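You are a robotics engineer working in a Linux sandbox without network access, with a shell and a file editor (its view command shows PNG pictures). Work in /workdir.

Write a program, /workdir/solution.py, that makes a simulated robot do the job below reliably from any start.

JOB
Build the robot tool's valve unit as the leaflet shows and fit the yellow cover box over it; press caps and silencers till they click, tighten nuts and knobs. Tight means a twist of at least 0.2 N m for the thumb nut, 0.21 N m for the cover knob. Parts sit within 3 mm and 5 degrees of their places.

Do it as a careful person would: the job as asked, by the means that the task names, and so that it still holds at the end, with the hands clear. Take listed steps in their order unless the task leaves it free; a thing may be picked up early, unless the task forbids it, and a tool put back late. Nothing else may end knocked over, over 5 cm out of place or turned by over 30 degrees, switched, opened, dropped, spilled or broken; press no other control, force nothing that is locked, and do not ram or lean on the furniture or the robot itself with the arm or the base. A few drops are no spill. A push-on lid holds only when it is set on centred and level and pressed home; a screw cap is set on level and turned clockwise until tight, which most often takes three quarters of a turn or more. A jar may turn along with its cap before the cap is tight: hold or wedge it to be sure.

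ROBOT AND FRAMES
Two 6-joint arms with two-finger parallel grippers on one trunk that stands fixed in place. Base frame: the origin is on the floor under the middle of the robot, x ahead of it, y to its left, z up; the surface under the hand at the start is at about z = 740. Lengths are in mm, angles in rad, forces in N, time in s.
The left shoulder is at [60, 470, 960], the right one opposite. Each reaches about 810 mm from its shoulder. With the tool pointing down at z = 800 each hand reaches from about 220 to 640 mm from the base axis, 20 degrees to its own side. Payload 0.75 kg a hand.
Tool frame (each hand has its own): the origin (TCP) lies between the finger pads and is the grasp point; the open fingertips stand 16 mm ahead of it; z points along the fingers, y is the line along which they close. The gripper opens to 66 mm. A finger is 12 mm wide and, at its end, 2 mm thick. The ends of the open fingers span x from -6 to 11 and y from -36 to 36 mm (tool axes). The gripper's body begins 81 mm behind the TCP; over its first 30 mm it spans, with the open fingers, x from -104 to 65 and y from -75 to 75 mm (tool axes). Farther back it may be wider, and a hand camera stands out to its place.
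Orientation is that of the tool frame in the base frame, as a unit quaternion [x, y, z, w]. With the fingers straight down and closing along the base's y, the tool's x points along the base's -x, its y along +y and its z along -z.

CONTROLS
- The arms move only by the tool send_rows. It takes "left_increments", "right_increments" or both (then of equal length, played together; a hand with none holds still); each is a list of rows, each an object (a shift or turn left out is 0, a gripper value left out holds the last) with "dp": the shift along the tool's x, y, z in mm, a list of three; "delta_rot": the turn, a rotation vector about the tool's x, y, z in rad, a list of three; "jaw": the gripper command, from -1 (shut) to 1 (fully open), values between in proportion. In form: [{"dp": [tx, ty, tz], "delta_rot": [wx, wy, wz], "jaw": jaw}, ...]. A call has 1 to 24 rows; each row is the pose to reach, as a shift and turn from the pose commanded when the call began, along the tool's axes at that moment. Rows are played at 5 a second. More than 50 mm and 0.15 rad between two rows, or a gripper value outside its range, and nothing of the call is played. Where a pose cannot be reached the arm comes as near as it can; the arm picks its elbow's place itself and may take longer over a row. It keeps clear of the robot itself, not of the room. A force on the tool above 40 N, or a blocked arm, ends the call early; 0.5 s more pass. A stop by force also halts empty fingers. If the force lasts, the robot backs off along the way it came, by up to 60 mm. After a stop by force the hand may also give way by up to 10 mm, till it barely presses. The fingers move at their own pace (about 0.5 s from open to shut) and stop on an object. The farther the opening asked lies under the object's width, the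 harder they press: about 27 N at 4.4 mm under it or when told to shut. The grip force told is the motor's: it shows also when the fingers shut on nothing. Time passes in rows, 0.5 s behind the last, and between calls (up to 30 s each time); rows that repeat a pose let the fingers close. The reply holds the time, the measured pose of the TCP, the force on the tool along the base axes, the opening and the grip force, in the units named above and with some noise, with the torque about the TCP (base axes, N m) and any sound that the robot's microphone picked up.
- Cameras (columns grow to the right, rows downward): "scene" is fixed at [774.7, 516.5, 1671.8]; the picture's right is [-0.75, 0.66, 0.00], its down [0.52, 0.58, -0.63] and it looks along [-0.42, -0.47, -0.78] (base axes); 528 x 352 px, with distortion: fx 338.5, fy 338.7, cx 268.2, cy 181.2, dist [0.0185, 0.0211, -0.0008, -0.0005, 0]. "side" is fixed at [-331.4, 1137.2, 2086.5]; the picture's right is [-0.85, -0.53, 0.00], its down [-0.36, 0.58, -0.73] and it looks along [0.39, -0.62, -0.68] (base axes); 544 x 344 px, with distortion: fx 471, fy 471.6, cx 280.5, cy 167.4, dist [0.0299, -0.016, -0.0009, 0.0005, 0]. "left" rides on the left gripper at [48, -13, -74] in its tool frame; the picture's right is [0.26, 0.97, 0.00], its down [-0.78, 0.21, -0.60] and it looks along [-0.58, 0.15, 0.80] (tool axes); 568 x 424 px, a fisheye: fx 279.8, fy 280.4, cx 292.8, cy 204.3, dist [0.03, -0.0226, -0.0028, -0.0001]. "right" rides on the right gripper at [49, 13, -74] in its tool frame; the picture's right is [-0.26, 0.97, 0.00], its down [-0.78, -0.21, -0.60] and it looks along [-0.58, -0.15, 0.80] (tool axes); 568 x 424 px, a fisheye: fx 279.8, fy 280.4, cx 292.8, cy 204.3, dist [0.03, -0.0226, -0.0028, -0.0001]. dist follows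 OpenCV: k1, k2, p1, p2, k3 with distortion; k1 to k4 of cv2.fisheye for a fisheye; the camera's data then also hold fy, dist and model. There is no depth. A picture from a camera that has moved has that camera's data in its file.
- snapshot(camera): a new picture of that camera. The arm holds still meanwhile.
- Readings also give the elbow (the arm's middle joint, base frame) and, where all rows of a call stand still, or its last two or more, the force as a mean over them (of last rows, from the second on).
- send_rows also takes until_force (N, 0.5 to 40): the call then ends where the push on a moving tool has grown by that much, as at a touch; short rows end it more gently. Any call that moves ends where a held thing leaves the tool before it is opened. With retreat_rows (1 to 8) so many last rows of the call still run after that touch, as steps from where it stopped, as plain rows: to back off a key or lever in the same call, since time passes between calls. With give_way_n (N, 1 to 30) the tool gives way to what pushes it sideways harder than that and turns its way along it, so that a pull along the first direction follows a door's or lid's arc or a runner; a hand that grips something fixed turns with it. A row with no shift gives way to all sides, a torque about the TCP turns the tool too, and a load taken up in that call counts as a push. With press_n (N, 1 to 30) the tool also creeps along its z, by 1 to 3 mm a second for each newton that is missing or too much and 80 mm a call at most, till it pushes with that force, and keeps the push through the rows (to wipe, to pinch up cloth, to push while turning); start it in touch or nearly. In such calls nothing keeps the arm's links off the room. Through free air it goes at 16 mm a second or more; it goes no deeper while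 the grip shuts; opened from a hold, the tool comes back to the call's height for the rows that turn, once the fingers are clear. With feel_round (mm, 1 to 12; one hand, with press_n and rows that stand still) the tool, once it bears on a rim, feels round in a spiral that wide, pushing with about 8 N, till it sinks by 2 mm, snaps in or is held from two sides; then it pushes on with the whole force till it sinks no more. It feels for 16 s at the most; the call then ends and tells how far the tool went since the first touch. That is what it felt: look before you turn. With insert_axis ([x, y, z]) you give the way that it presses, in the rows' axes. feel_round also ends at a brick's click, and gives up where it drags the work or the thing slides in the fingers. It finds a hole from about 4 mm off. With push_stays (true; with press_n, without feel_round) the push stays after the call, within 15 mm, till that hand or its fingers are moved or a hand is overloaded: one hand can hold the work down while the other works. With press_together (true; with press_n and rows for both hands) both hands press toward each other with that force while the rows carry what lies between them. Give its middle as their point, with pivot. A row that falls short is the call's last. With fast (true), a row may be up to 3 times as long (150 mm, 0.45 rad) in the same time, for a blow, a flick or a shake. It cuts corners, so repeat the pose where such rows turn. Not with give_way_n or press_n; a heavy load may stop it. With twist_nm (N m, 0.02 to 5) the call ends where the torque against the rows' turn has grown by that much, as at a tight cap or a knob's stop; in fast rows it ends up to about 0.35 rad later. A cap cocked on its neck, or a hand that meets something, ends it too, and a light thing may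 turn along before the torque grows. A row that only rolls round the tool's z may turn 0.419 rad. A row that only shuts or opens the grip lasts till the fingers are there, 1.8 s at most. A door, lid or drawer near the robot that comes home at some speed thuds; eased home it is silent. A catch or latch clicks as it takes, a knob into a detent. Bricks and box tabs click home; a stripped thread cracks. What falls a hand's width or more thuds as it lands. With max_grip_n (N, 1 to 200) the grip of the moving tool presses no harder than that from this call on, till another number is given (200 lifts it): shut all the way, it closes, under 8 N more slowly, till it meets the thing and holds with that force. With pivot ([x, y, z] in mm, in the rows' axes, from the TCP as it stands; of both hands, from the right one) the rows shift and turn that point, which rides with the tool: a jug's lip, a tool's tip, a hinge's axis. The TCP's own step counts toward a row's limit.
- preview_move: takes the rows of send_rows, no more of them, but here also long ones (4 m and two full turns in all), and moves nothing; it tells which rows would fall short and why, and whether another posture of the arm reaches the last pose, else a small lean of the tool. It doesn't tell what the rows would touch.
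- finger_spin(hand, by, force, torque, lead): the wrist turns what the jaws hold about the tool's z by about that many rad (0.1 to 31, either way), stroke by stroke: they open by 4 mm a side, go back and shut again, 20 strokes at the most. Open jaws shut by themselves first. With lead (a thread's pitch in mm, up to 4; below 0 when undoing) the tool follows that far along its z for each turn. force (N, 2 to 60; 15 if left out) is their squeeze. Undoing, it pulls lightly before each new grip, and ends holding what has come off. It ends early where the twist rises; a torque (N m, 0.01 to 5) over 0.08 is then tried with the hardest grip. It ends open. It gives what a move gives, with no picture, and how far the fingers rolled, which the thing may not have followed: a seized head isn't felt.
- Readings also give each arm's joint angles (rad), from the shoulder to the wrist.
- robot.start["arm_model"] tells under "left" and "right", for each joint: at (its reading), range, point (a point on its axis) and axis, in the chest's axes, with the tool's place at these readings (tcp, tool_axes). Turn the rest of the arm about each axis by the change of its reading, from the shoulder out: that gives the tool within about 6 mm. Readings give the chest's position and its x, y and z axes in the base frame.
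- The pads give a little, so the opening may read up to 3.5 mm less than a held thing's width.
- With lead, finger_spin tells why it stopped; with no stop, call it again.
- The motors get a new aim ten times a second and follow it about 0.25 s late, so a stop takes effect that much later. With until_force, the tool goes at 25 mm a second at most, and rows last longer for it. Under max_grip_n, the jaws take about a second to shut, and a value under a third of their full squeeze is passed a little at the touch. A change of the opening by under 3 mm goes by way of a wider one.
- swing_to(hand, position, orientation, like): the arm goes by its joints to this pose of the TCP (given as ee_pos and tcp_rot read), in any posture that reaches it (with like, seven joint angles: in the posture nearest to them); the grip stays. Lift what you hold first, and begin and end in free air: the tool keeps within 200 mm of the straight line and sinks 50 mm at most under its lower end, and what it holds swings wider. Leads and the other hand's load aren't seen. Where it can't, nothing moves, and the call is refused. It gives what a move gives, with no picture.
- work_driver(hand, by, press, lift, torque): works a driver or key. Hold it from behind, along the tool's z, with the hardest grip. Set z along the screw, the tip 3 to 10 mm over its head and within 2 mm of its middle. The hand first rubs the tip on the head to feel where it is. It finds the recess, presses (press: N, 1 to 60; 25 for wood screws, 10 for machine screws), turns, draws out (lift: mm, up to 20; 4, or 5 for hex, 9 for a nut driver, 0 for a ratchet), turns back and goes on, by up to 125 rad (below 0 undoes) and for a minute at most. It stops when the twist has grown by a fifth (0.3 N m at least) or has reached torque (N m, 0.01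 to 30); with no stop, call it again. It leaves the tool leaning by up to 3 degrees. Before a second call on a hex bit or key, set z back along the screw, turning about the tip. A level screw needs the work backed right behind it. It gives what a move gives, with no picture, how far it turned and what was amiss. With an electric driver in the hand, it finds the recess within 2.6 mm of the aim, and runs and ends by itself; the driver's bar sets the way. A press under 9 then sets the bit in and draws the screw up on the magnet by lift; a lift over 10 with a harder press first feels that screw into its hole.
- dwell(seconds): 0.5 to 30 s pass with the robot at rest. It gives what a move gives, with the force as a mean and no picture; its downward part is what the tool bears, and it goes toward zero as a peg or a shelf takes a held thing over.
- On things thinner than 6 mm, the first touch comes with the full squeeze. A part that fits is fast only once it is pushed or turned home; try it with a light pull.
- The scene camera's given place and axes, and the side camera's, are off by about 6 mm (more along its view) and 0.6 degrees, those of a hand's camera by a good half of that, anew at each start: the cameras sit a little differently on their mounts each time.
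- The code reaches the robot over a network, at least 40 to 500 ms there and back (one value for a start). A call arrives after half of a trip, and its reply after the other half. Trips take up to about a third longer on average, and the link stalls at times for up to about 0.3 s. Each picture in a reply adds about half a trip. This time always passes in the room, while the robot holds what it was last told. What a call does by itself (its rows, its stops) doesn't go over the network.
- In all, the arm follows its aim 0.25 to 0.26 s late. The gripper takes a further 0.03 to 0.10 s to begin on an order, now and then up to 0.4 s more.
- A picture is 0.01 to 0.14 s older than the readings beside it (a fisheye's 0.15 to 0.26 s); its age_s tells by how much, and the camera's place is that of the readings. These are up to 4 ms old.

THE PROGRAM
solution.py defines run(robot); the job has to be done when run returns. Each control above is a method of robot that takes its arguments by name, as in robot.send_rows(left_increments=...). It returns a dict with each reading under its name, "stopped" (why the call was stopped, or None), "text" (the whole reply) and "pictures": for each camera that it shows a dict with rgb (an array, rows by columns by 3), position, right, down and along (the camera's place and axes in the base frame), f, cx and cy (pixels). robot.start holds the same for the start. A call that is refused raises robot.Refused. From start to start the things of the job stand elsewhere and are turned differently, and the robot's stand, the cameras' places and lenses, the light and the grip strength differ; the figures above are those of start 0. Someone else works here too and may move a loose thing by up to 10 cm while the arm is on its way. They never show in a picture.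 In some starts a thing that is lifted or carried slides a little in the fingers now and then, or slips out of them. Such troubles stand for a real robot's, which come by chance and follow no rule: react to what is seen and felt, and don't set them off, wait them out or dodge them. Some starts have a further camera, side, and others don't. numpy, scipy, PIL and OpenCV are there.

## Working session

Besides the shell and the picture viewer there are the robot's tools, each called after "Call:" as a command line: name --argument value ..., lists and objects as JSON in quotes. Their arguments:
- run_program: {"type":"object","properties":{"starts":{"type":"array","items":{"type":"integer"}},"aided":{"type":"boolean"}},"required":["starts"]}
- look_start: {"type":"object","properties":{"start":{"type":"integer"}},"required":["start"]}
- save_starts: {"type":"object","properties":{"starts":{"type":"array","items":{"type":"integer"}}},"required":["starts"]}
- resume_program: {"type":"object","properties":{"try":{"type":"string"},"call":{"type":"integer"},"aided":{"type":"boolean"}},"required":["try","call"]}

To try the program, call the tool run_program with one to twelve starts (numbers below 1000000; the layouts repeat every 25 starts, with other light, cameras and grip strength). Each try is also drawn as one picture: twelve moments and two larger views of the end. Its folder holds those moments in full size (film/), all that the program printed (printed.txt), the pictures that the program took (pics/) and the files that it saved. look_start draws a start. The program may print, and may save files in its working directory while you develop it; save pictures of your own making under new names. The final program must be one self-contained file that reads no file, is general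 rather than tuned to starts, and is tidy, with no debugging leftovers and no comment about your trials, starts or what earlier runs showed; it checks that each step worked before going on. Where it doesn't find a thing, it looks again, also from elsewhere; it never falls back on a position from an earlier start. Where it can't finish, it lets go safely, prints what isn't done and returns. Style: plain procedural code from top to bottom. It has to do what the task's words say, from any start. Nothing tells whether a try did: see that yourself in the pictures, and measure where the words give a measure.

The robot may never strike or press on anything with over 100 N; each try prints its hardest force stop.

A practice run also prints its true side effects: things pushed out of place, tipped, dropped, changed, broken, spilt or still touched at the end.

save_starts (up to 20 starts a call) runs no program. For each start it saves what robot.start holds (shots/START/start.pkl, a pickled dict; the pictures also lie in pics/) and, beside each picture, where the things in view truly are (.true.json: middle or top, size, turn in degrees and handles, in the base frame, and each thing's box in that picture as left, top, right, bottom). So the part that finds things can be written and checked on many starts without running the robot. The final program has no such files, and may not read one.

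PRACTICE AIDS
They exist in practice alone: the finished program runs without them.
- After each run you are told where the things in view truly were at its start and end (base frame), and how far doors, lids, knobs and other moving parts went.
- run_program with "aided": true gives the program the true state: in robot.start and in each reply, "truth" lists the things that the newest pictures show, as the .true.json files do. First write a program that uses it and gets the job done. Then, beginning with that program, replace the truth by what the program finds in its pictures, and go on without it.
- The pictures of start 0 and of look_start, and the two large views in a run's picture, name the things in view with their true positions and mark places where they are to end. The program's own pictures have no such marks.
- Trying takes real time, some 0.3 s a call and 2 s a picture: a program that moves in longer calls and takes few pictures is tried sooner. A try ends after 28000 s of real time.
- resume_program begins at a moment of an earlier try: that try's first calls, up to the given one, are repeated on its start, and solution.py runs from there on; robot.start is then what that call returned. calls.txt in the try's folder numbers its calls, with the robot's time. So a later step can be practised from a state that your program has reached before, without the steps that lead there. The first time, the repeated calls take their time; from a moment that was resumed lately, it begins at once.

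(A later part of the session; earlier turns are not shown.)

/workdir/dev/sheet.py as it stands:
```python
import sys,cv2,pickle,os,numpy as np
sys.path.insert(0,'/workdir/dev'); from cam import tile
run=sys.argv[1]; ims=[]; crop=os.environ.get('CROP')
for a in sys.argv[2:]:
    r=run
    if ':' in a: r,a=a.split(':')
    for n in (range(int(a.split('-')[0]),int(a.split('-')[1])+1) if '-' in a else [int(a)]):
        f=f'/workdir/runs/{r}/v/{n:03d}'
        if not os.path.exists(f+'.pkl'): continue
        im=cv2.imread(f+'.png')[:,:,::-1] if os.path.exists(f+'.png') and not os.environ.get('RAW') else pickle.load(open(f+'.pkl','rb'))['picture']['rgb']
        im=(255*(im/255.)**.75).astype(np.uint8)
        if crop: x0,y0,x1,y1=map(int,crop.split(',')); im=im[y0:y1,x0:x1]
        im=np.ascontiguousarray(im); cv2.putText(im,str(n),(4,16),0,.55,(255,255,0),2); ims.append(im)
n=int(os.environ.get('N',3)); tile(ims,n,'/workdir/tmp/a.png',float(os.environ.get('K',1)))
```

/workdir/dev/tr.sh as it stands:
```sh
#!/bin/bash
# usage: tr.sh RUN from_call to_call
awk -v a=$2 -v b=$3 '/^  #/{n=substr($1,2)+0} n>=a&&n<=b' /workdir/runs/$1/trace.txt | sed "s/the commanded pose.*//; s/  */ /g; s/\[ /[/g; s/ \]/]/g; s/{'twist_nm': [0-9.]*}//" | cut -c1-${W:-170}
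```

```bash
cd /workdir; W=190 dev/tr.sh 016_start107 289 368; grep -n -B3 -A12 feel_round src_v2/i_handle.py
```

```text
 #289 picture 54 right
 fixture 0.72 473 [0. -0.24 0.34 -0.06 0.05 -0.04] [0.31 0.28 0.2 0.09 0.09 0.06]
 fit blanking block 0.84 71 [0.29 -0.24 1.39 0.21 -0.12 0.39] [0.64 0.29 0.91 0.99 2.71 0.89]
CHECKPOINT 289 cpu 72 real 761
== plan clamp bar right cost 3.9 final w 18 tilt 24>24 [252. 135. 752.] [365. -152. 816.] 34.0 28.0 stroke 0
 #290 t=534 r 19 pick/travel [273. 100.1 842.9] off [-1.3 -0.8 -1.1] 0.8 deg F [1. 4. 4.] Tz 0.13 w 63.9 g 0.0 
 #291 picture 55 right
 fit clamp bar 0.89 82 [-2.75 3.98 0.26 0.01 0. 0.11] [0.47 0.86 0.85 0.36 0.38 0.15]
 support 2.82 5742.0
 #292 t=537 r 13 pick/come_down [251.1 137.8 786.9] off [0.8 0.6 -4.6] 0.1 deg F [-2. -3. 4.] Tz 0.03 w 34.1 g 0.1 
 #293 t=539 r 4 pick/come_down [251.2 135.5 790.1] off [1. -1.7 -1.5] 0.3 deg F [1. 3. 4.] Tz 0.09 w 34.1 g 0.1 
 #294 t=540 r 4 pick/come_down [251.2 137.6 794.1] off [0.9 0.4 2.6] 0.4 deg F [-1. -4. 4.] Tz 0.09 w 34.1 g 0.1 
 #295 t=542 r 4 pick/come_down [250.3 134.9 787.9] off [-0. -2.3 -3.6] 0.6 deg F [-6. -11. 1.] Tz -0.13 w 34.1 g 0.1 
 #296 t=543 r 4 pick/come_down [249.4 133.4 785.7] off [-0.9 -3.8 -5.8] 0.7 deg F [5. 11. 0.] Tz 0.11 w 34.1 g 0.1 
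 #297 t=544 r 3 make_move/pick [249.8 135.6 769.9] off [-0.5 -1.6 -0.6] 0.3 deg F [-9. -19. 4.] Tz 0.13 w 34.1 g 0.1 
 #298 t=545 r 1 make_move/pick [250.1 136.1 769.9] off [-0.2 -1.1 -0.6] 0.3 deg F [-3. -7. 4.] Tz 0.14 w 34.1 g 0.0 
 #299 t=546 r 1 ke_move/pick/set_fingers [251. 136.3 770.2] off [0.8 -0.9 -0.3] 0.3 deg F [-10. -22. 4.] Tz -0.07 w 17.4 g 26.8 
 #300 t=548 r 3 pick/rise [251.3 132.9 791.6] off [0.3 -3.4 -8.6] 1.3 deg F [3. 6. -10.] Tz -0.13 w 17.4 g 27.3 
 #301 t=553 r 21 put/travel [365.3 -158.6 874.] off [0.1 -4.4 0.3] 1.1 deg F [1. 0. 2.] Tz 0.16 w 17.4 g 26.8 
 #302 t=554 r 2 put/seat_part [369.4 -157.1 862.1] off [4.2 -3. 1.1] 0.7 deg F [-7. -7. 0.] Tz 0.08 w 17.4 g 26.8 
 #303 picture 56 right
 fit clamp bar 0.82 62 [0.2 0.57 0.74 -0.1 -1.2 -0.08] [0.94 0.3 0.91 1.07 0.61 0.52]
 fixture 0.73 242 [-0.19 0.84 -0.23 -0.07 -0. 0.06] [0.38 0.38 0.45 0.16 0.12 0.12]
 #304 t=556 r 4 seat_part/come_down [365.9 -154. 852.6] off [0.4 -0.7 -0.4] 0.1 deg F [-1. -0. 2.] Tz -0.02 w 17.4 g 27.2 
 #305 t=557 r 4 seat_part/come_down [366.3 -152.9 854.3] off [0.9 0.4 1.3] 0.3 deg F [2. -0. 3.] Tz 0.07 w 17.4 g 26.9 
 #306 t=559 r 4 seat_part/come_down [366.4 -151.9 852.9] off [0.9 1.4 -0.1] 0.3 deg F [-0. 2. 3.] Tz 0.12 w 17.4 g 27.1 
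 #307 t=560 r 4 seat_part/come_down [363.9 -154.1 851.8] off [-1.6 -0.8 -1.2] 0.3 deg F [-4. -3. 1.] Tz -0.18 w 17.4 g 26.9 
 #308 t=562 r 4 seat_part/come_down [365.9 -153.6 852.1] off [0.5 -0.4 -0.9] 0.3 deg F [1. 1. 4.] Tz 0.17 w 17.4 g 27.0 
 #309 t=563 r 5 seat_part/lower [367.1 -152. 850.8] off [1.7 1.2 6.3] 0.7 deg F [4. 2. 14.] Tz 0.18 w 17.4 g 26.9 
 left [1.67 1.24 16.66]
 #310 t=564 r 2 put/seat_part [365.7 -152.9 861.8] off [-0. 1.2 -0.] 0.1 deg F [0. 1. -11.] Tz -0.16 w 17.4 g 27.0 
 #311 picture 57 right
 fit clamp bar 0.82 60 [0.09 0.63 0.56 -0.21 -1.68 -0.32] [0.93 0.22 0.76 1.05 0.48 0.51]
 fixture 0.72 245 [-0.26 -0.09 0.08 -0.07 0.05 0.01] [0.37 0.41 0.44 0.17 0.12 0.12]
 #312 t=566 r 4 seat_part/come_down [365.5 -153.4 855.8] off [0.1 0.8 2.7] 0.2 deg F [1. 0. 4.] Tz 0.13 w 17.4 g 26.7 
 #313 t=568 r 4 seat_part/come_down [365.2 -154.1 853.4] off [-0.2 0.1 0.3] 0.2 deg F [1. 1. 4.] Tz 0.17 w 17.4 g 26.8 
 #314 t=570 r 5 seat_part/lower [366.9 -152.6 850.7] off [1.4 1.6 6.1] 0.9 deg F [-2. -3. 18.] Tz -0.02 w 17.4 g 27.0 
 left [1.45 1.59 16.47]
 #315 t=570 r 2 put/seat_part [366. -154.1 860.1] off [0.3 -0.1 -1.5] 0.2 deg F [1. -0. -10.] Tz -0.15 w 17.4 g 26.7 
 #316 picture 58 right
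 fit clamp bar 0.84 62 [0.01 0.66 0.39 -0.22 -2.05 -0.34] [0.93 0.24 0.8 1.06 0.52 0.51]
 fixture 0.72 239 [-0.1 -0.12 -0.06 -0.07 0.05 0.01] [0.36 0.42 0.45 0.18 0.12 0.13]
 #317 t=572 r 4 seat_part/come_down [368.2 -154. 852.2] off [1.1 0.2 -0.6] 0.2 deg F [1. 1. 3.] Tz 0.15 w 17.4 g 26.7 
 #318 t=574 r 4 seat_part/come_down [367.2 -154.3 852.8] off [0.1 -0.1 0.] 0.2 deg F [2. 1. 4.] Tz 0.17 w 17.4 g 26.6 
 #319 t=575 r 5 seat_part/lower [368.2 -154.8 850.7] off [1.1 -0.7 6.4] 0.7 deg F [-6. -7. 17.] Tz -0.17 w 17.4 g 27.1 
 left [1.13 -0.7 16.84]
 #320 t=576 r 2 put/seat_part [366.5 -154.6 860.9] off [0.7 -0.7 -0.6] 0.3 deg F [3. 1. -9.] Tz -0.15 w 17.4 g 26.9 
 #321 picture 59 right
 fit clamp bar 0.86 65 [0.01 0.64 0.4 -0.19 -2.45 -0.2] [0.94 0.27 0.85 1.07 0.57 0.51]
 fixture 0.72 245 [-0.14 0.1 0.18 -0.08 0.03 -0.01] [0.37 0.43 0.44 0.18 0.12 0.13]
 #322 t=578 r 4 seat_part/come_down [363.1 -154.1 854.] off [-1. -0.2 1.] 0.3 deg F [1. 0. 3.] Tz 0.17 w 17.4 g 27.4 
 #323 t=580 r 4 seat_part/come_down [363.9 -155.4 853.6] off [-0.2 -1.5 0.6] 0.2 deg F [2. 0. 3.] Tz 0.13 w 17.4 g 26.6 
 #324 t=581 r 4 seat_part/come_down [364.1 -154.4 854.1] off [-0. -0.5 1.1] 0.2 deg F [2. 1. 3.] Tz 0.2 w 17.4 g 27.1 
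 #325 t=583 r 6 seat_part/lower [364.6 -152.4 850.7] off [0.5 1.4 6.2] 0.7 deg F [-6. -5. 12.] Tz -0.18 w 17.4 g 27.0 
 left [0.5 1.44 16.55]
 #326 t=584 r 2 put/seat_part [365.7 -155.1 860.5] off [-0.1 -1.3 -1.] 0.3 deg F [2. 1. -10.] Tz -0.16 w 17.4 g 26.7 
 #327 picture 60 right
 fit clamp bar 0.91 71 [-0.16 0.78 -0.01 -0.08 -2.58 -0.18] [0.91 0.15 0.64 1.06 0.36 0.49]
 fixture 0.71 237 [-0.19 0.04 0.27 -0.05 0.03 -0.01] [0.36 0.43 0.45 0.18 0.12 0.13]
 #328 t=586 r 4 seat_part/come_down [366.4 -151.1 852.3] off [0.7 1.3 -0.4] 0.1 deg F [0. 0. 2.] Tz 0.05 w 17.4 g 26.6 
 #329 t=588 r 4 seat_part/come_down [363.7 -153.7 852.3] off [-2. -1.4 -0.4] 0.2 deg F [1. 1. 2.] Tz 0.19 w 17.4 g 26.6 
 #330 t=589 r 4 seat_part/come_down [365.7 -152.7 854.5] off [-0. -0.3 1.8] 0.2 deg F [1. 2. 3.] Tz 0.01 w 17.4 g 27.1 
 #331 t=591 r 6 seat_part/lower [367.4 -150.7 850.6] off [1.7 1.6 6.4] 0.7 deg F [-5. -4. 14.] Tz -0.13 w 17.4 g 27.5 
 left [1.69 1.65 16.76]
 #332 t=592 r 2 put/seat_part [366.9 -152.4 860.8] off [1. 1.4 -0.3] 0.3 deg F [-0. 1. -11.] Tz -0.15 w 17.4 g 26.8 
 #333 picture 61 right
 fit clamp bar 0.84 64 [-0.11 0.71 0.13 -0.08 -2.88 -0.17] [0.93 0.23 0.78 1.06 0.51 0.49]
 fixture 0.71 240 [-0.31 -0.12 0.14 -0.06 0.05 -0.01] [0.36 0.42 0.46 0.18 0.12 0.13]
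 #334 t=594 r 4 seat_part/come_down [365.5 -155.9 854.6] off [-0. -0.4 1.9] 0.4 deg F [1. 0. 3.] Tz 0.16 w 17.4 g 27.1 
 #335 t=596 r 6 seat_part/lower [368.1 -154.2 850.7] off [2.6 1.3 6.5] 0.8 deg F [-4. -5. 16.] Tz 0.0 w 17.4 g 27.7 
 left [2.62 1.27 16.89]
 #336 t=597 r 2 put/rise [370.2 -153.3 872.8] off [2. 0.9 -1.] 0.3 deg F [0. 1. -10.] Tz -0.14 w 17.4 g 26.6 
== plan clamp bar left cost inf final w 18 tilt 21>45 [367. -149. 843.] [364. -157. 819.] 27.0 0.0 stroke 0
 #337 t=602 r 21 put/travel [255.5 134.9 789.3] off [1.6 1.6 -6.4] 1.1 deg F [-5. -13. 2.] Tz 0.09 w 17.4 g 27.5 
 #338 picture 62 right
 fit clamp bar 0.89 71 [-0.16 0.74 -0.24 0.33 -1.12 0.41] [0.91 0.15 0.64 1.07 0.44 0.53]
 #339 t=604 r 5 put/come_down [258. 127. 772.9] off [3.9 -6.1 -1.5] 0.5 deg F [-7. -15. 1.] Tz 0.0 w 17.4 g 26.8 
 #340 t=606 r 4 put/come_down [260.3 134.1 777.9] off [6.3 1.1 3.5] 0.6 deg F [-11. -24. 2.] Tz -0.14 w 17.4 g 27.2 
 #341 t=607 r 4 put/come_down [256.3 131.4 770.7] off [2.3 -1.7 -3.6] 0.3 deg F [-8. -16. 1.] Tz -0.08 w 17.4 g 27.5 
 #342 t=609 r 4 put/come_down [258.4 137.4 779.9] off [4.4 4.3 5.5] 1.2 deg F [2. 2. 3.] Tz 0.11 w 17.4 g 27.3 
 #343 t=610 r 4 put/come_down [251.9 132. 769.8] off [-2.2 -1. -4.5] 0.6 deg F [-5. -10. -2.] Tz -0.1 w 17.4 g 27.0 
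 #344 t=612 r 3 put/lower [253. 132.8 769.2] off [-1.1 -0.3 -0.2] 0.6 deg F [8. 19. 6.] Tz 0.1 w 17.4 g 27.0 
 #345 t=612 r 1 put/let_go [253.1 132.7 769.4] off [0.1 -0.1 0.2] 0.0 deg F [10. 22. -5.] Tz -0.13 w 17.4 g 26.9 
 #346 t=613 r 1 put/let_go/set_fingers [253.1 132.3 769.] off [0.1 -0.5 -0.2] 0.2 deg F [8. 20. -6.] Tz -0.12 w 27.3 g 0.1 
 #347 t=615 r 3 let_go/rise [253.1 130.6 804.8] off [0. -1.7 0.8] 0.3 deg F [3. 7. -7.] Tz -0.09 w 27.3 g 0.1 
== plan clamp bar right cost 3.9 final w 18 tilt 24>24 [252. 135. 752.] [365. -152. 816.] 34.0 28.0 stroke 0
 #348 t=616 r 3 pick/travel [274.9 98.3 845.3] off [0.6 -2.6 1.3] 0.6 deg F [13. 23. -3.] Tz 0.17 w 65.4 g 0.1 
 #349 picture 63 right
 fit clamp bar 0.88 82 [-1.22 2.64 -0.46 -0.12 -0.08 1.03] [0.34 0.66 0.82 0.36 0.38 0.14]
 support 2.83 5544.0
 #350 t=620 r 13 pick/come_down [250.5 137.6 791.9] off [-1.3 1.7 1.1] 0.3 deg F [-3. -9. 4.] Tz 0.11 w 33.7 g 0.1 
 #351 t=621 r 4 pick/come_down [253.8 137.3 790.2] off [2. 1.4 -0.6] 0.3 deg F [-10. -21. 3.] Tz -0.06 w 33.7 g 0.1 
 #352 t=623 r 4 pick/come_down [251.8 138.3 792.2] off [-0. 2.4 1.4] 0.3 deg F [3. 4. 3.] Tz 0.1 w 33.7 g 0.1 
 #353 t=624 r 4 pick/come_down [251.7 134.6 788.9] off [-0.1 -1.3 -1.9] 0.5 deg F [-9. -20. 3.] Tz -0.02 w 33.7 g 0.0 
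 #354 t=626 r 3 make_move/pick [253.4 137.4 774.5] off [1.6 1.5 4.7] 0.5 deg F [-0. 0. 4.] Tz 0.12 w 33.7 g 0.1 
 #355 t=627 r 1 make_move/pick [252.1 136.4 770.1] off [0.3 0.5 0.3] 0.4 deg F [-6. -12. 4.] Tz -0.09 w 33.7 g 0.1 
 #356 t=628 r 1 ke_move/pick/set_fingers [251.3 135.6 768.7] off [-0.6 -0.3 -1.1] 0.3 deg F [-11. -22. 3.] Tz -0.09 w 17.5 g 27.1 
 #357 t=629 r 3 pick/rise [252.2 136.6 795.3] off [1. 1. -3.4] 0.4 deg F [10. 21. -9.] Tz -0.04 w 17.5 g 27.5 
 #358 t=634 r 22 put/travel [362.7 -155. 873.5] off [-2.4 -1.9 -1.1] 1.3 deg F [2. 1. 3.] Tz 0.2 w 17.5 g 27.3 
 #359 t=635 r 2 put/seat_part [368.6 -155.3 864.2] off [3.5 -2.2 2.2] 0.7 deg F [-4. -4. 0.] Tz 0.04 w 17.5 g 27.2 
 #360 picture 64 right
 fit clamp bar 0.87 77 [-0.16 0.17 -0.21 -0.03 -0.95 -0.07] [0.88 0.11 0.61 1.02 0.31 0.49]
 fixture 0.70 234 [0.06 0.27 0.01 -0.05 -0.01 -0.07] [0.4 0.4 0.45 0.16 0.12 0.13]
 #361 t=638 r 5 seat_part/come_down [365.4 -153.5 853.3] off [-0.1 -0.7 0.1] 0.6 deg F [-1. -3. 3.] Tz 0.05 w 17.5 g 26.9 
 #362 t=639 r 4 seat_part/come_down [365.8 -152.5 853.4] off [0.3 0.3 0.2] 0.2 deg F [-0. -1. 2.] Tz 0.09 w 17.5 g 26.3 
 #363 t=640 r 5 seat_part/lower [364.1 -154.2 841.6] off [-1.4 -1.4 -3.1] 0.5 deg F [3. 3. 3.] Tz 0.16 w 17.5 g 26.6 
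 left [-1.44 -1.43 7.32]
 #364 t=642 r 4 seat_part/lower [364. -154.1 833.] off [-1.5 -1.3 -1.3] 0.3 deg F [-2. -1. 5.] Tz -0.14 w 17.5 g 27.4 
 left [-1.52 -1.27 -1.31]
 #365 t=643 r 1 put/let_go [364. -153.8 833.1] off [0.1 0.2 0.2] 0.3 deg F [1. 2. -3.] Tz -0.03 w 17.5 g 27.0 
 #366 t=644 r 1 put/let_go/set_fingers [364.3 -154.5 833.1] off [0.3 -0.4 0.1] 0.2 deg F [-1. -2. -3.] Tz -0.06 w 27.5 g 0.1 
 #367 t=645 r 3 let_go/rise [365.2 -153.6 869.9] off [1. 0.8 1.9] 0.4 deg F [0. 2. -8.] Tz -0.14 w 27.5 g 0.0 
 #368 picture 65 right
 fixture 0.71 241 [-0.08 -0.24 0.12 -0.06 0.1 -0.01] [0.38 0.45 0.47 0.18 0.12 0.12]
 fit clamp bar 0.92 74 [-0.65 0.94 0.11 -0.74 0.41 -0.06] [0.31 2.65 1.25 1.17 3.11 0.25]
CHECKPOINT 368 cpu 78 real 935
== plan thumb nut right cost 1.8 final w 26 tilt 0>0 [366. -384. 740.] [365. -76. 824.] 42.0 36.0 stroke 285
153-        heard = lower(job, arm, shifted(goal, Z * (depth - 3)), 3.5, learn=False)["text"]
154-        say("   left", (tool_of(arm) - goal)[:3, 3])  # DEV
155-        if height_over(arm, part, seat) > depth + 4:
156:            heard += press(job, arm, 8, feel_round=4)["text"]
157-            say("   left", (tool_of(arm) - goal)[:3, 3])  # DEV
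158-        if kind["fixing"] == "click" and "snap" not in heard:
159-            heard += press(job, arm, 20)["text"]
160-            say("   left", (tool_of(arm) - goal)[:3, 3])  # DEV
161-        if "snap" in heard if kind["fixing"] == "click" else height_over(arm, part, seat) < depth + 2.5:
162-            return True
163-    return False
164-
165-
166-def tighten(job, move):
167-    arm = move["arm"]
168-    for _ in range(4):
```

```bash
cd /workdir; grep -h -B1 -A1 "feel_round" runs/01[0-5]*/trace.txt runs/00*/printed.txt runs/00*/trace.txt 2>/dev/null | sed "s/  */ /g; s/\[ /[/g; s/ \]/]/g" | cut -c1-330 | head -70
```

```text
 left [2.24 2.16 7.73]
 #146 t=302 r 6 seat_part [385.5 -92.5 825.7] off [0. 0. 0.] 0.0 deg F [0. 7. 10.] w 53.4 g 26.8 {'feel_round': 4, 'press': 8} the right tool went since the first touch: [-0.8, -0.1, 0.1]
 left [1.28 2.06 7.69]
--
 left [7.8 -20.65 10.45]
 #365 t=953 r 6 seat_part [413.6 -67.7 913.3] off [0. 0. 0.] 0.0 deg F [8. -0. 14.] w 8.2 g 27.2 {'feel_round': 4, 'press': 8} the right tool went since the first touch: [9.2, 1.5, 0.0]
 left [17.13 -19.09 10.43]
--
 left [6.05 -4.34 79.75]
 #373 t=969 r 6 seat_part [404. -53.4 962.9] off [0. 0. 0.] 0.0 deg F [2. 2. 0.] w 8.3 g 27.0 {'feel_round': 4, 'press': 8} stopped in row 6 (right hand): it sank and bears again, or is held from two sides; the commanded pose is now the measured one the right tool went since the first touch: [1.0, -1.3, -17.3]
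 left [8.57 -4.94 59.53]
--
 #81 picture 20 right
 #82 t=148 r [384.3 -6.3 825.] off [0. 0. 0.] 0.0 deg F [0. 0. 1.] w 53.4 g 27.0 {'feel_round': 4, 'press': 8} stopped in row 6 (right hand): it sank and bears again, or is held from two sides; the commanded pose is now the measured one the right tool went since the first touch: [-0.3, -4.4, -5.3] | stopped in row 6 (right hand)
 left [1.9 -2.3 6.]
--
 #159 picture 35 left
 #160 t=279 l [383.4 -96.4 816.] off [0. 0. 0.] 0.0 deg F [15. -20. 1.] w 53.4 g 27.0 {'feel_round': 4, 'press': 8} stopped in row 6 (left hand): it sank and bears again, or is held from two sides; the commanded pose is now the measured one the left tool went since the first touch: [0.4, 1.4, -10.8] | stopped in row 6 (left hand
 left [1. -2.1 -0.3]
--
 #188 picture 41 left
 #189 t=333 l [378.1 -63.3 828.4] off [0. 0. 0.] 0.0 deg F [-8. 3. 9.] w 53.0 g 27.3 {'feel_round': 4, 'press': 8} the left tool went since the first touch: [0.0, 0.8, -3.2]
 left [-4. 1.3 8.6]
--
 #215 picture 47 left
 #216 t=375 l [366.4 -65.2 841.9] off [0. 0. 0.] 0.0 deg F [4. -6. 3.] w 17.5 g 26.5 {'feel_round': 4, 'press': 8} stopped in row 6 (left hand): it sank and bears again, or is held from two sides; the commanded pose is now the measured one the left tool went since the first touch: [-4.6, 1.6, -6.6] | stopped in row 6 (left hand)
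 left [-1.7 -2. 10.6]
--
 #178 picture 40 left
 #179 t=291 l [370.7 -13.3 846.8] off [0. 0. 0.] 0.0 deg F [-10. 16. 6.] w 17.6 g 32.8 {'feel_round': 4, 'press': 8} the left tool went since the first touch: [-0.2, 2.4, -1.4]
 left [0.8 0.5 15.6]
--
 #124 picture 30 left
 #125 t=212 l [432.4 2.7 824.8] off [0. 0. 0.] 0.0 deg F [5. -5. 13.] w 53.4 g 28.6 {'feel_round': 4, 'press': 8} the left tool went since the first touch: [0.4, 0.5, -0.2]
 left [1.1 -2.5 6.9]
--
 #153 picture 36 left
 #154 t=257 l [426.5 36.2 812.3] off [0. 0. 0.] 0.0 deg F [1. -2. 2.] w 53.0 g 28.9 {'feel_round': 4, 'press': 8} stopped in row 6 (left hand): it sank and bears again, or is held from two sides; the commanded pose is now the measured one the left tool went since the first touch: [-5.7, -1.2, -8.8] | stops so far: 2, the hardest
 left [-4.3 -1.1 -4.7]
--
 #180 picture 42 left
 #181 t=303 l [414.5 38.2 828.9] off [0. 0. 0.] 0.0 deg F [6. -7. 2.] w 17.4 g 29.3 {'feel_round': 4, 'press': 8} stopped in row 6 (left hand): it sank and bears again, or is held from two sides; the commanded pose is now the measured one the left tool went since the first touch: [-1.5, 0.9, -10.6] | stops so far: 2, the hardest
 left [-0.4 0.8 -2.9]
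```

```bash
cd /workdir; N=2 python dev/sheet.py 016_start107 55 56 64 65
```

```text
(no output)
```

View /workdir/tmp/a.png

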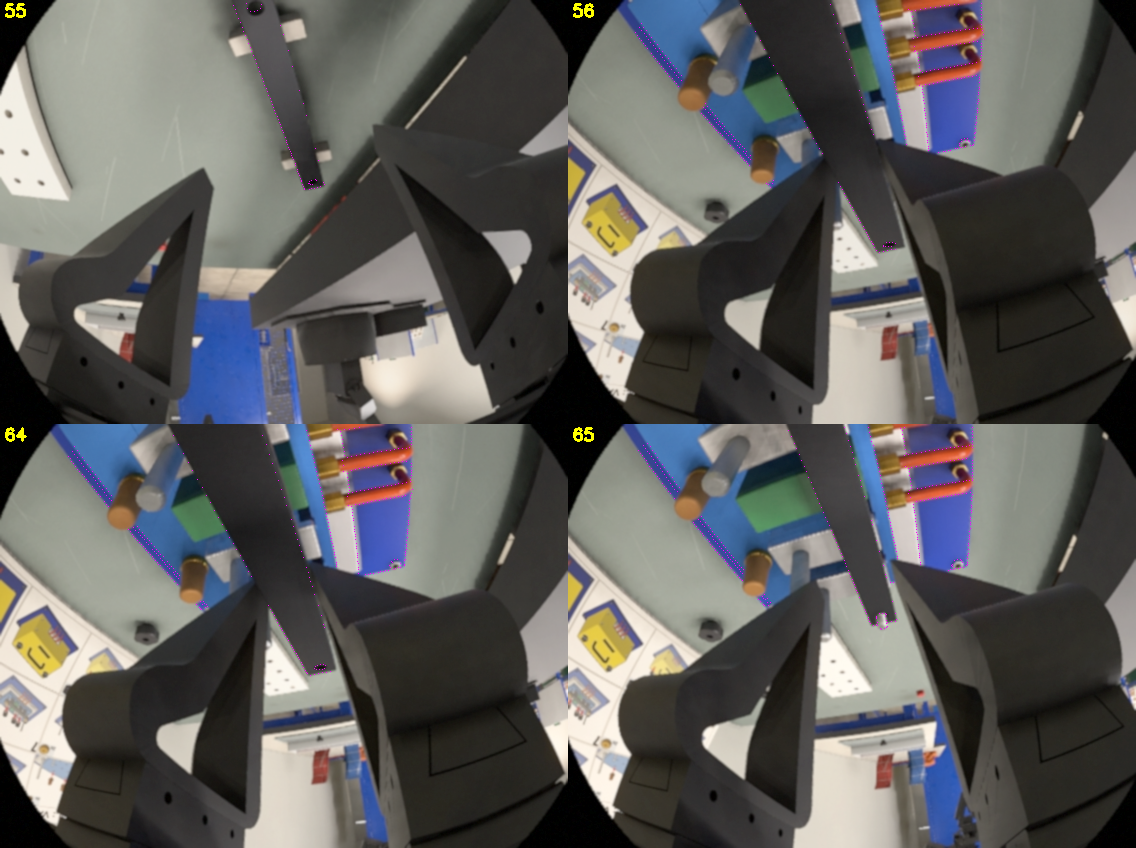

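```bash
cd /workdir; grep -n -m3 "out of reach" runs/016_start107/trace.txt | cut -c1-600; W=200 dev/tr.sh 016_start107 660 690 | head -60; cat runs/016_start101/printed.txt | tail -8; tail -12 runs/016_start101/trace.txt | cut -c1-260
```

```text
920:  #662 t=1313 r  5 seat_part/come_down [ 403.  -195.7  874.3] off [-4.   2.   8.1] 3.1 deg F [-4. -3.  2.] Tz 0.05 w 23.4 g 27.1   right hand out of reach, approached as far as the arm can: row 2 (row 2: joint 5 at its end (1 is at the shoulder); short by 3.0 mm and 0.052 rad)
921:  #663 t=1314 r  4 seat_part/come_down [ 403.  -195.7  874.2] off [-4.  2.  8.] 3.1 deg F [-4. -2.  1.] Tz 0.02 w 23.4 g 27.3   right hand out of reach, approached as far as the arm can: row 1 (row 1: joint 5 at its end (1 is at the shoulder); short by 6.0 mm and 0.035 rad)
922:  #664 t=1315 r  4 seat_part/come_down [ 402.  -197.9  871.2] off [-5.1 -0.2  5. ] 2.6 deg F [10.  6. -2.] Tz 0.03 w 23.4 g 27.0   right hand out of reach, approached as far as the arm can: row 1 (row 1: joint 5 at its end (1 is at the shoulder); short by 6.0 mm and 0.017 rad)
 #660 t=1311 r 2 put/seat_part [403. -197.1 873.4] off [-1.8 0.5 -2.6] 0.3 deg F [3. 1. -7.] Tz -0.04 w 23.4 g 27.0 
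 #661 picture 90 right
 fit coil 0.58 28 [0.57 0.02 0.56 0.04 -1.53 0.05] [0.38 0.26 0.72 1.16 2.57 1.14]
 fit coil 0.91 47 [0.52 0.02 -0.61 0.12 -6.78 0.15] [0.32 0.2 0.53 1.68 0.85 1.47]
 fixture 0.55 215 [0.3 -0.21 0.73 0.03 -0.02 0.08] [0.67 0.77 0.41 0.16 0.18 0.14]
 #662 t=1313 r 5 seat_part/come_down [403. -195.7 874.3] off [-4. 2. 8.1] 3.1 deg F [-4. -3. 2.] Tz 0.05 w 23.4 g 27.1 right hand out of reach, approached as far as the arm can: row 2 (row 2: joint 5 
 #663 t=1314 r 4 seat_part/come_down [403. -195.7 874.2] off [-4. 2. 8.] 3.1 deg F [-4. -2. 1.] Tz 0.02 w 23.4 g 27.3 right hand out of reach, approached as far as the arm can: row 1 (row 1: joint 5 a
 #664 t=1315 r 4 seat_part/come_down [402. -197.9 871.2] off [-5.1 -0.2 5.] 2.6 deg F [10. 6. -2.] Tz 0.03 w 23.4 g 27.0 right hand out of reach, approached as far as the arm can: row 1 (row 1: joint 
 #665 t=1316 r 4 seat_part/come_down [400.6 -199.1 870.1] off [-6.5 -1.4 3.9] 2.0 deg F [16. 10. -4.] Tz 0.09 w 23.4 g 26.8 right hand out of reach, approached as far as the arm can: row 1 (row 1: joi
 #666 t=1316 r 4 seat_part/come_down [399.4 -199.6 868.3] off [-7.6 -1.9 2.] 1.8 deg F [14. 9. -5.] Tz -0.03 w 23.4 g 27.8 right hand out of reach, approached as far as the arm can: row 1 (row 1: join
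 #667 t=1318 r 6 seat_part/lower [398.2 -200.2 860.2] off [-8.8 -2.5 2.5] 0.6 deg F [-20. -11. 2.] Tz -0.09 w 23.4 g 26.9 
 left [-8.83 -2.46 28.48]
 #668 t=1321 r 8 seat_part/lower [398.3 -198.4 840.8] off [-8.8 -0.7 9.1] 0.2 deg F [-0. 0. 10.] Tz -0.02 w 23.4 g 26.9 
 left [-8.79 -0.72 9.11]
 #669 t=1322 r 5 put/seat_part [396.4 -198.6 877.2] off [-8.8 -1.1 3.2] 1.5 deg F [23. 13. -5.] Tz 0.09 w 23.4 g 27.0 right hand out of reach, approached as far as the arm can: row 5 (row 5: joint 5 a
 #670 picture 91 right
 fit coil 0.93 48 [-0.07 -0.02 0.09 0.02 0.01 0.03] [0.28 0.18 0.45 1.09 0.8 0.96]
 fixture 0.57 193 [0.32 -0.24 0.39 0.01 -0.02 0.09] [0.69 0.77 0.47 0.17 0.18 0.14]
 #671 t=1324 r 5 seat_part/come_down [394.9 -199.7 880.] off [-9.2 -1.9 14.] 1.6 deg F [23. 15. -5.] Tz 0.08 w 23.4 g 26.7 right hand out of reach, approached as far as the arm can: row 1 (row 1: join
 #672 t=1324 r 5 seat_part/come_down [394.5 -200.1 880.5] off [-9.6 -2.3 14.5] 1.5 deg F [12. 7. -6.] Tz -0.11 w 23.4 g 27.0 right hand out of reach, approached as far as the arm can: row 1 (row 1: jo
 #673 t=1325 r 5 seat_part/come_down [393.9 -200.5 882.8] off [-10.2 -2.7 16.8] 1.4 deg F [23. 14. -4.] Tz 0.04 w 23.4 g 26.9 right hand out of reach, approached as far as the arm can: row 1 (row 1: j
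 #674 t=1326 r 6 seat_part/come_down [390.6 -202.6 890.2] off [-13.5 -4.8 24.2] 1.3 deg F [21. 13. -6.] Tz 0.03 w 23.4 g 26.6 right hand out of reach, approached as far as the arm can: row 1 (row 1: j
 #675 t=1327 r 7 seat_part/come_down [385.6 -204.5 899.7] off [-18.5 -6.7 33.7] 1.3 deg F [20. 12. -6.] Tz -0.01 w 23.4 g 26.7 right hand out of reach, approached as far as the arm can: row 1 (row 1: 
 #676 t=1328 r 17 seat_part/lower [385. -204.8 902.] off [-19.1 -7.1 44.5] 1.2 deg F [20. 13. -5.] Tz 0.02 w 23.4 g 26.7 right hand out of reach, approached as far as the arm can: row 1 (row 1: joint 
 left [-19.06 -7.09 70.5]
 #677 t=1329 r 6 put/seat_part [374.7 -209.2 936.5] off [-30.5 -11.7 62.4] 2.6 deg F [20. 12. -3.] Tz 0.04 w 23.4 g 27.0 right hand out of reach, approached as far as the arm can: row 2 (row 2: joint 
 #678 picture 92 right
 fit coil 0.94 47 [0.01 0.02 0.02 -0.04 0.07 -0.05] [0.26 0.19 0.44 1.09 0.8 0.97]
 fixture 0.73 149 [0.07 -0.48 0.75 0.02 0.02 0.05] [0.86 1.07 0.8 0.24 0.2 0.19]
 #679 t=1330 r 15 seat_part/come_down [369.9 -212.2 945.6] off [-35.3 -15.8 79.4] 2.6 deg F [19. 12. -4.] Tz 0.03 w 23.4 g 27.6 right hand out of reach, approached as far as the arm can: row 1 (row 1:
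 #680 t=1331 r 15 seat_part/come_down [365.5 -214.4 954.5] off [-39.8 -18. 88.2] 2.7 deg F [20. 11. -2.] Tz 0.07 w 23.4 g 26.8 right hand out of reach, approached as far as the arm can: row 1 (row 1: 
 #681 t=1332 r 18 seat_part/come_down [361.1 -216.6 963.] off [-44.1 -20.2 96.7] 3.4 deg F [18. 10. -2.] Tz 0.13 w 23.4 g 27.1 right hand out of reach, approached as far as the arm can: row 1 (row 1: 
 #682 t=1333 r 19 seat_part/come_down [357.3 -218.4 971.8] off [-47.9 -21.9 105.6] 3.6 deg F [17. 9. -2.] Tz -0.07 w 23.4 g 27.0 right hand out of reach, approached as far as the arm can: row 1 (row 1
 #683 t=1334 r 21 seat_part/come_down [351.5 -221.5 981.8] off [-53.7 -25. 115.5] 4.0 deg F [17. 10. -1.] Tz -0.01 w 23.4 g 27.2 right hand out of reach, approached as far as the arm can: row 1 (row 1
 #684 t=1335 r 24 seat_part/lower [350.6 -221.7 983.3] off [-54.6 -25.2 125.5] 4.0 deg F [16. 8. -2.] Tz -0.02 w 23.4 g 26.5 right hand out of reach, approached as far as the arm can: row 1 (row 1: jo
 #685 t=1340 r 22 seat_part/lower [356.2 -217.1 932.6] off [-49. -20.7 74.8] 5.5 deg F [3. 2. 4.] Tz 0.04 w 23.4 g 26.3 
 left [-49.03 -20.65 100.84]
 #686 t=1342 r 11 put/seat_part [354.3 -220.2 954.8] off [-50.9 -22.6 80.7] 5.8 deg F [-14. -7. -2.] Tz -0.11 w 23.4 g 26.6 
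 #687 picture 93 right
 fit coil 0.76 40 [-0.57 0.16 0.31 0.03 0.05 0.05] [0.48 0.21 0.71 1.09 0.91 0.99]
 fixture 0.72 192 [0.08 -0.49 0.66 -0. -0.1 0.04] [0.92 0.96 0.69 0.2 0.19 0.18]
 #688 t=1344 r 18 seat_part/come_down [321.1 -237.9 1024.5] off [-84.5 -38.2 157.6] 6.2 deg F [-12. -8. -4.] Tz -0.08 w 23.4 g 27.0 right hand out of reach, approached as far as the arm can: row 4 (ro
 #689 t=1345 r 24 seat_part/come_down [321. -238.2 1025.3] off [-84.6 -38.5 158.4] 5.8 deg F [-7. -4. -4.] Tz -0.11 w 23.4 g 26.7 right hand out of reach, approached as far as the arm can: row 1 (row 
 #690 t=1347 r 7 seat_part/come_down [323.5 -236. 956.3] off [-82.1 -36.3 89.4] 6.4 deg F [2. 1. 4.] Tz 0.07 w 23.4 g 27.2 
  File "/workdir/src/e_arm.py", line 149, in send
    reply = job["robot"].send_rows(**{arm["hand"] + "_increments": rows}, **options)
           ~~~~~~~~~~~~^^
Refused: row 1 steps farther than a row can; nothing moved
  #298 t=707 l  3 screw_down/is_fast [430.1  29.8 848.4] off [0.8 0.1 0.8] 1.3 deg F [  6.  -7. -10.] Tz 0.13 w 19.9 g 32.7   
   pulled up by 3.8
  #299 t=709 l 15 screw_down/turn_back [447.4  32.8 851.3] off [27.6 14.  -0.4] 86.8 deg F [-6.  8. -4.] Tz -0.22 w 19.9 g 32.7 {'fast': True} stopped in row 4 (left hand): the arm was blocked (hand on something outside); the commanded pose is now the measured
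  #300 t=711 l 19 put/seat_part [429.9  28.7 845.4] off [  9.4   9.8 -14.9] 75.4 deg F [-9. 12. -3.] Tz -0.05 w 19.9 g 33.4  stopped in row 7 (left hand): the arm was blocked (hand on something outside); the commanded pose is now the measured one 
  #301 picture 46 left
   fit thumb nut 0.07 2 [ 0.    0.05 -0.02  0.02  0.02 -0.01] [0.82 0.6  1.07 1.19 2.96 1.2 ]
   fit thumb nut 0.13 3 [ 2.5   0.11  0.55  0.05 -0.67 -0.04] [1.44 0.75 2.55 1.96 8.44 1.99]
   fixture 0.58 123 [-0.19 -0.46 -0.8   0.13  0.06  0.11] [0.32 0.43 0.51 0.13 0.17 0.13]
  #302 t=714 l 20 seat_part/come_down [430.   29.1 846.3] off [ 8.2 10.5 -4.7] 74.9 deg F [ 2. -3.  1.] Tz 0.1 w 19.9 g 32.9  stopped in row 6 (left hand): the arm was blocked (hand on something outside); the commanded pose is now the measured one 
  #303 t=716 l 20 seat_part/come_down [430.2  29.5 848. ] off [ 8.4 10.9 -3. ] 75.5 deg F [ 1. -2.  1.] Tz 0.14 w 19.9 g 32.7  stopped in row 5 (left hand): the arm was blocked (hand on something outside); the commanded pose is now the measured one 
  #304 t=718 l 20 seat_part/come_down [430.1  29.6 849.3] off [ 8.3 11.1 -1.7] 76.1 deg F [ 0. -1.  0.] Tz 0.18 w 19.9 g 32.8  stopped in row 5 (left hand): the arm was blocked (hand on something outside); the commanded pose is now the measured one 
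  #305 t=721 l 20 seat_part/come_down [423.2  21.2 849.1] off [ 1.4  2.6 -1.9] 28.1 deg F [-0. -0.  0.] Tz 0.02 w 19.9 g 33.5   left hand out of reach, approached as far as the arm can: row 12 (row 12: joint 6 at its end (1 is at the shoulder); short by 2.0 mm
```

```bash
cd /workdir; W=175 dev/tr.sh 016_start107 368 465 | grep -v "come_down\|set_fingers\|turn_back"
```

```text
 #368 picture 65 right
 fixture 0.71 241 [-0.08 -0.24 0.12 -0.06 0.1 -0.01] [0.38 0.45 0.47 0.18 0.12 0.12]
 fit clamp bar 0.92 74 [-0.65 0.94 0.11 -0.74 0.41 -0.06] [0.31 2.65 1.25 1.17 3.11 0.25]
CHECKPOINT 368 cpu 78 real 935
== plan thumb nut right cost 1.8 final w 26 tilt 0>0 [366. -384. 740.] [365. -76. 824.] 42.0 36.0 stroke 285
 #369 t=653 r 23 pick/travel [364.2 -382.3 796.3] off [-1.8 1.7 1.3] 0.8 deg F [2. 1. 5.] Tz 0.1 w 65.4 g 0.0 
 #370 picture 66 right
 fit thumb nut 0.65 23 [-0.7 -0.39 -0.15 -0. -0. -0.] [0.44 0.28 1.07 0.4 0.4 0.06]
 support 2.98 2520.0
 #372 t=657 r 4 make_move/pick [365.7 -384.4 759.8] off [0.4 0. -0.1] 0.6 deg F [2. -0. 4.] Tz 0.11 w 41.4 g 0.1 
 #374 t=659 r 3 pick/rise [370.4 -382.8 789.] off [4.4 1.4 -0.3] 0.6 deg F [-0. 0. -9.] Tz 0.09 w 23.3 g 27.3 
 #375 t=665 r 24 put/travel [397. -175.4 914.8] off [32.1 -99.9 39.6] 50.1 deg F [-9. -9. -2.] Tz -0.07 w 23.2 g 27.2 
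 #376 t=668 r 12 put/travel [361. -77.5 870.3] off [-3.8 -1.9 -4.8] 1.2 deg F [0. 1. 4.] Tz 0.01 w 23.2 g 26.5 
 #377 t=669 r 2 put/seat_part [366.5 -77.8 863.9] off [1.6 -2.2 0.6] 0.5 deg F [1. 2. 5.] Tz 0.07 w 23.2 g 27.2 
 #378 picture 67 right
 fit thumb nut 0.10 3 [-0.08 0.05 -0.09 0. -0. -0.01] [0.82 0.54 1.06 1.2 2.97 1.2]
 fit thumb nut 0.33 10 [-1.93 0.07 0.79 -0.01 0.19 -0.01] [1.19 0.5 2.75 1.99 8.88 1.99]
 fixture 0.72 180 [0.57 0.46 -0.24 0.03 0.05 0.01] [0.35 0.37 0.38 0.1 0.17 0.1]
 #380 t=672 r 4 seat_part/lower [366.3 -74.8 853.4] off [1. 0.3 4.3] 0.4 deg F [-0. -1. 14.] Tz 0.03 w 23.2 g 27.2 
 left [0.96 0.29 9.72]
 #381 t=678 r 24 screw_down/stroke [364.3 -76.7 849.7] off [-1.3 -1.2 -3.7] 122.3 deg F [-8. -8. 3.] Tz 0.07 w 23.2 g 27.3  
 #382 t=682 r 18 screw_down/stroke [365.1 -75.7 849.7] off [-0.5 -0.3 -3.8] 0.3 deg F [2. 3. -9.] Tz 0.02 w 23.2 g 27.1  
 #383 t=683 r 3 screw_down/is_fast [365.3 -75.9 850.4] off [0.2 -0.2 -2.3] 0.1 deg F [-3. -4. -18.] Tz -0.05 w 23.2 g 27.3 
 pulled up by 0.7
 #384 t=684 r 1 seat_part/screw_down [365.3 -75.8 850.4] off [0. 0.1 -0.] 0.0 deg F [-0. -1. -0.] Tz -0.05 w 23.2 g 27.4 
 #393 t=702 r 24 screw_down/stroke [362.4 -77.2 851.2] off [-3.3 -2.1 -1.5] 122.8 deg F [-4. -6. 6.] Tz 0.04 w 23.1 g 27.0  
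 #394 t=707 r 18 screw_down/stroke [365.6 -73.8 850.8] off [-0.1 1.2 -1.9] 0.5 deg F [1. 2. 3.] Tz 0.06 w 23.1 g 27.2  
 stroke 4.97 False sunk 1.6 height 7.0
 #400 t=721 r 24 screw_down/stroke [363.1 -76.9 850.8] off [-2.7 -1.8 -1.1] 122.7 deg F [-10. -13. 5.] Tz 0.07 w 22.9 g 27.0  
 #401 t=725 r 18 screw_down/stroke [365.6 -74.3 850.6] off [-0.1 0.7 -1.4] 0.4 deg F [-2. -4. 4.] Tz 0.07 w 22.9 g 27.2  
 stroke 4.97 False sunk 2.4 height 6.8
 #407 t=739 r 24 screw_down/stroke [363.9 -76.6 850.4] off [-1.8 -1.6 -0.8] 122.5 deg F [-9. -13. 6.] Tz 0.07 w 23.3 g 26.7  
 #408 t=743 r 18 screw_down/stroke [365.3 -75.4 849.9] off [-0.4 -0.4 -1.3] 0.7 deg F [-4. -5. 4.] Tz 0.1 w 23.3 g 26.8  
 stroke 4.97 False sunk 3.2 height 6.1
 #415 t=759 r 24 screw_down/stroke [362.1 -77.3 847.9] off [-3.6 -2.2 -2.4] 122.9 deg F [-10. -12. 2.] Tz 0.07 w 23.3 g 27.2  
 #416 t=763 r 18 screw_down/stroke [365.7 -73.7 848.] off [0. 1.3 -2.4] 0.7 deg F [-1. -2. -0.] Tz 0.04 w 23.3 g 26.8  
 stroke 4.97 False sunk 4.0 height 4.2
 #421 t=777 r 24 screw_down/stroke [362. -77.3 847.5] off [-3.7 -2.2 -2.] 123.0 deg F [-11. -14. 2.] Tz 0.07 w 23.1 g 26.6  
 #422 t=781 r 18 screw_down/stroke [365.7 -73.7 847.4] off [0. 1.3 -2.2] 0.7 deg F [-2. -2. 1.] Tz 0.09 w 23.1 g 27.2  
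 stroke 4.97 False sunk 4.8 height 3.6
 #427 t=794 r 24 screw_down/stroke [362.4 -76.9 847.8] off [-3.3 -1.8 -1.] 123.0 deg F [-5. -6. 7.] Tz 0.08 w 23.4 g 27.0  
 #428 t=798 r 18 screw_down/stroke [365.8 -74.2 847.6] off [0.1 0.8 -1.2] 0.7 deg F [4. 4. 3.] Tz 0.12 w 23.4 g 27.2  
 stroke 4.97 False sunk 5.5 height 3.8
 #433 t=811 r 24 screw_down/stroke [363. -77.1 846.7] off [-2.7 -2. -1.4] 122.7 deg F [-3. -4. 7.] Tz -0.02 w 23.0 g 26.5  
 #434 t=815 r 18 screw_down/stroke [365.5 -74.1 846.3] off [-0.2 1. -1.7] 0.8 deg F [1. 1. 4.] Tz 0.1 w 23.0 g 27.0  
 stroke 4.97 False sunk 6.3 height 2.5
 #439 t=829 r 24 screw_down/stroke [363.6 -76.9 846.6] off [-2.2 -1.8 -1.5] 122.8 deg F [-6. -9. 6.] Tz 0.0 w 23.3 g 26.6  
 #440 t=833 r 18 screw_down/stroke [365.4 -74.7 846.1] off [-0.3 0.4 -1.9] 0.7 deg F [-3. -5. 4.] Tz 0.04 w 23.2 g 27.4  
 stroke 4.97 False sunk 7.1 height 2.3
 #447 t=849 r 24 screw_down/stroke [362.3 -77.2 844.9] off [-3.4 -2.1 -3.2] 122.8 deg F [-5. -6. 5.] Tz 0.03 w 23.2 g 27.0  
 #448 t=853 r 18 screw_down/stroke [365.6 -73.4 844.7] off [-0.1 1.7 -3.3] 1.0 deg F [-3. -5. 0.] Tz 0.13 w 23.1 g 27.9  
 stroke 4.97 False sunk 7.9 height 0.9
 #456 t=870 r 24 screw_down/stroke [363.3 -77.1 847.] off [-2.5 -2. -1.] 123.1 deg F [0. -0. 7.] Tz 0.12 w 23.4 g 27.5  
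 #457 t=875 r 18 screw_down/stroke [365.1 -74.4 846.9] off [-0.6 0.7 -1.1] 1.9 deg F [-2. -3. 1.] Tz 0.28 w 23.5 g 27.5  
 stroke 4.97 False sunk 8.7 height 3.1
 #462 t=890 r 24 screw_down/stroke [362.2 -84.9 846.4] off [-3.5 -9.9 -1.7] 172.5 deg F [-5. -7. -2.] Tz 0.08 w 20.2 g 27.6  stopped in row 18 (right hand): the torque grew by
 stroke 2.01 True sunk 9.0 height 2.6
 #463 t=890 r 1 put/let_go [362.2 -84.9 846.4] off [0. -0. 0.] 0.2 deg F [-6. -7. -1.] Tz 0.09 w 20.0 g 27.1 
 #465 t=893 r 3 let_go/rise [362.6 -85.5 878.2] off [0.2 -0.8 -3.3] 0.3 deg F [1. 2. -7.] Tz 0.0 w 36.0 g 0.1 
CHECKPOINT 465 cpu 83 real 1202
== plan thumb nut right cost 1.8 final w 26 tilt 0>0 [428. -344. 740.] [365. -228. 824.] 42.0 36.0 stroke 315
```

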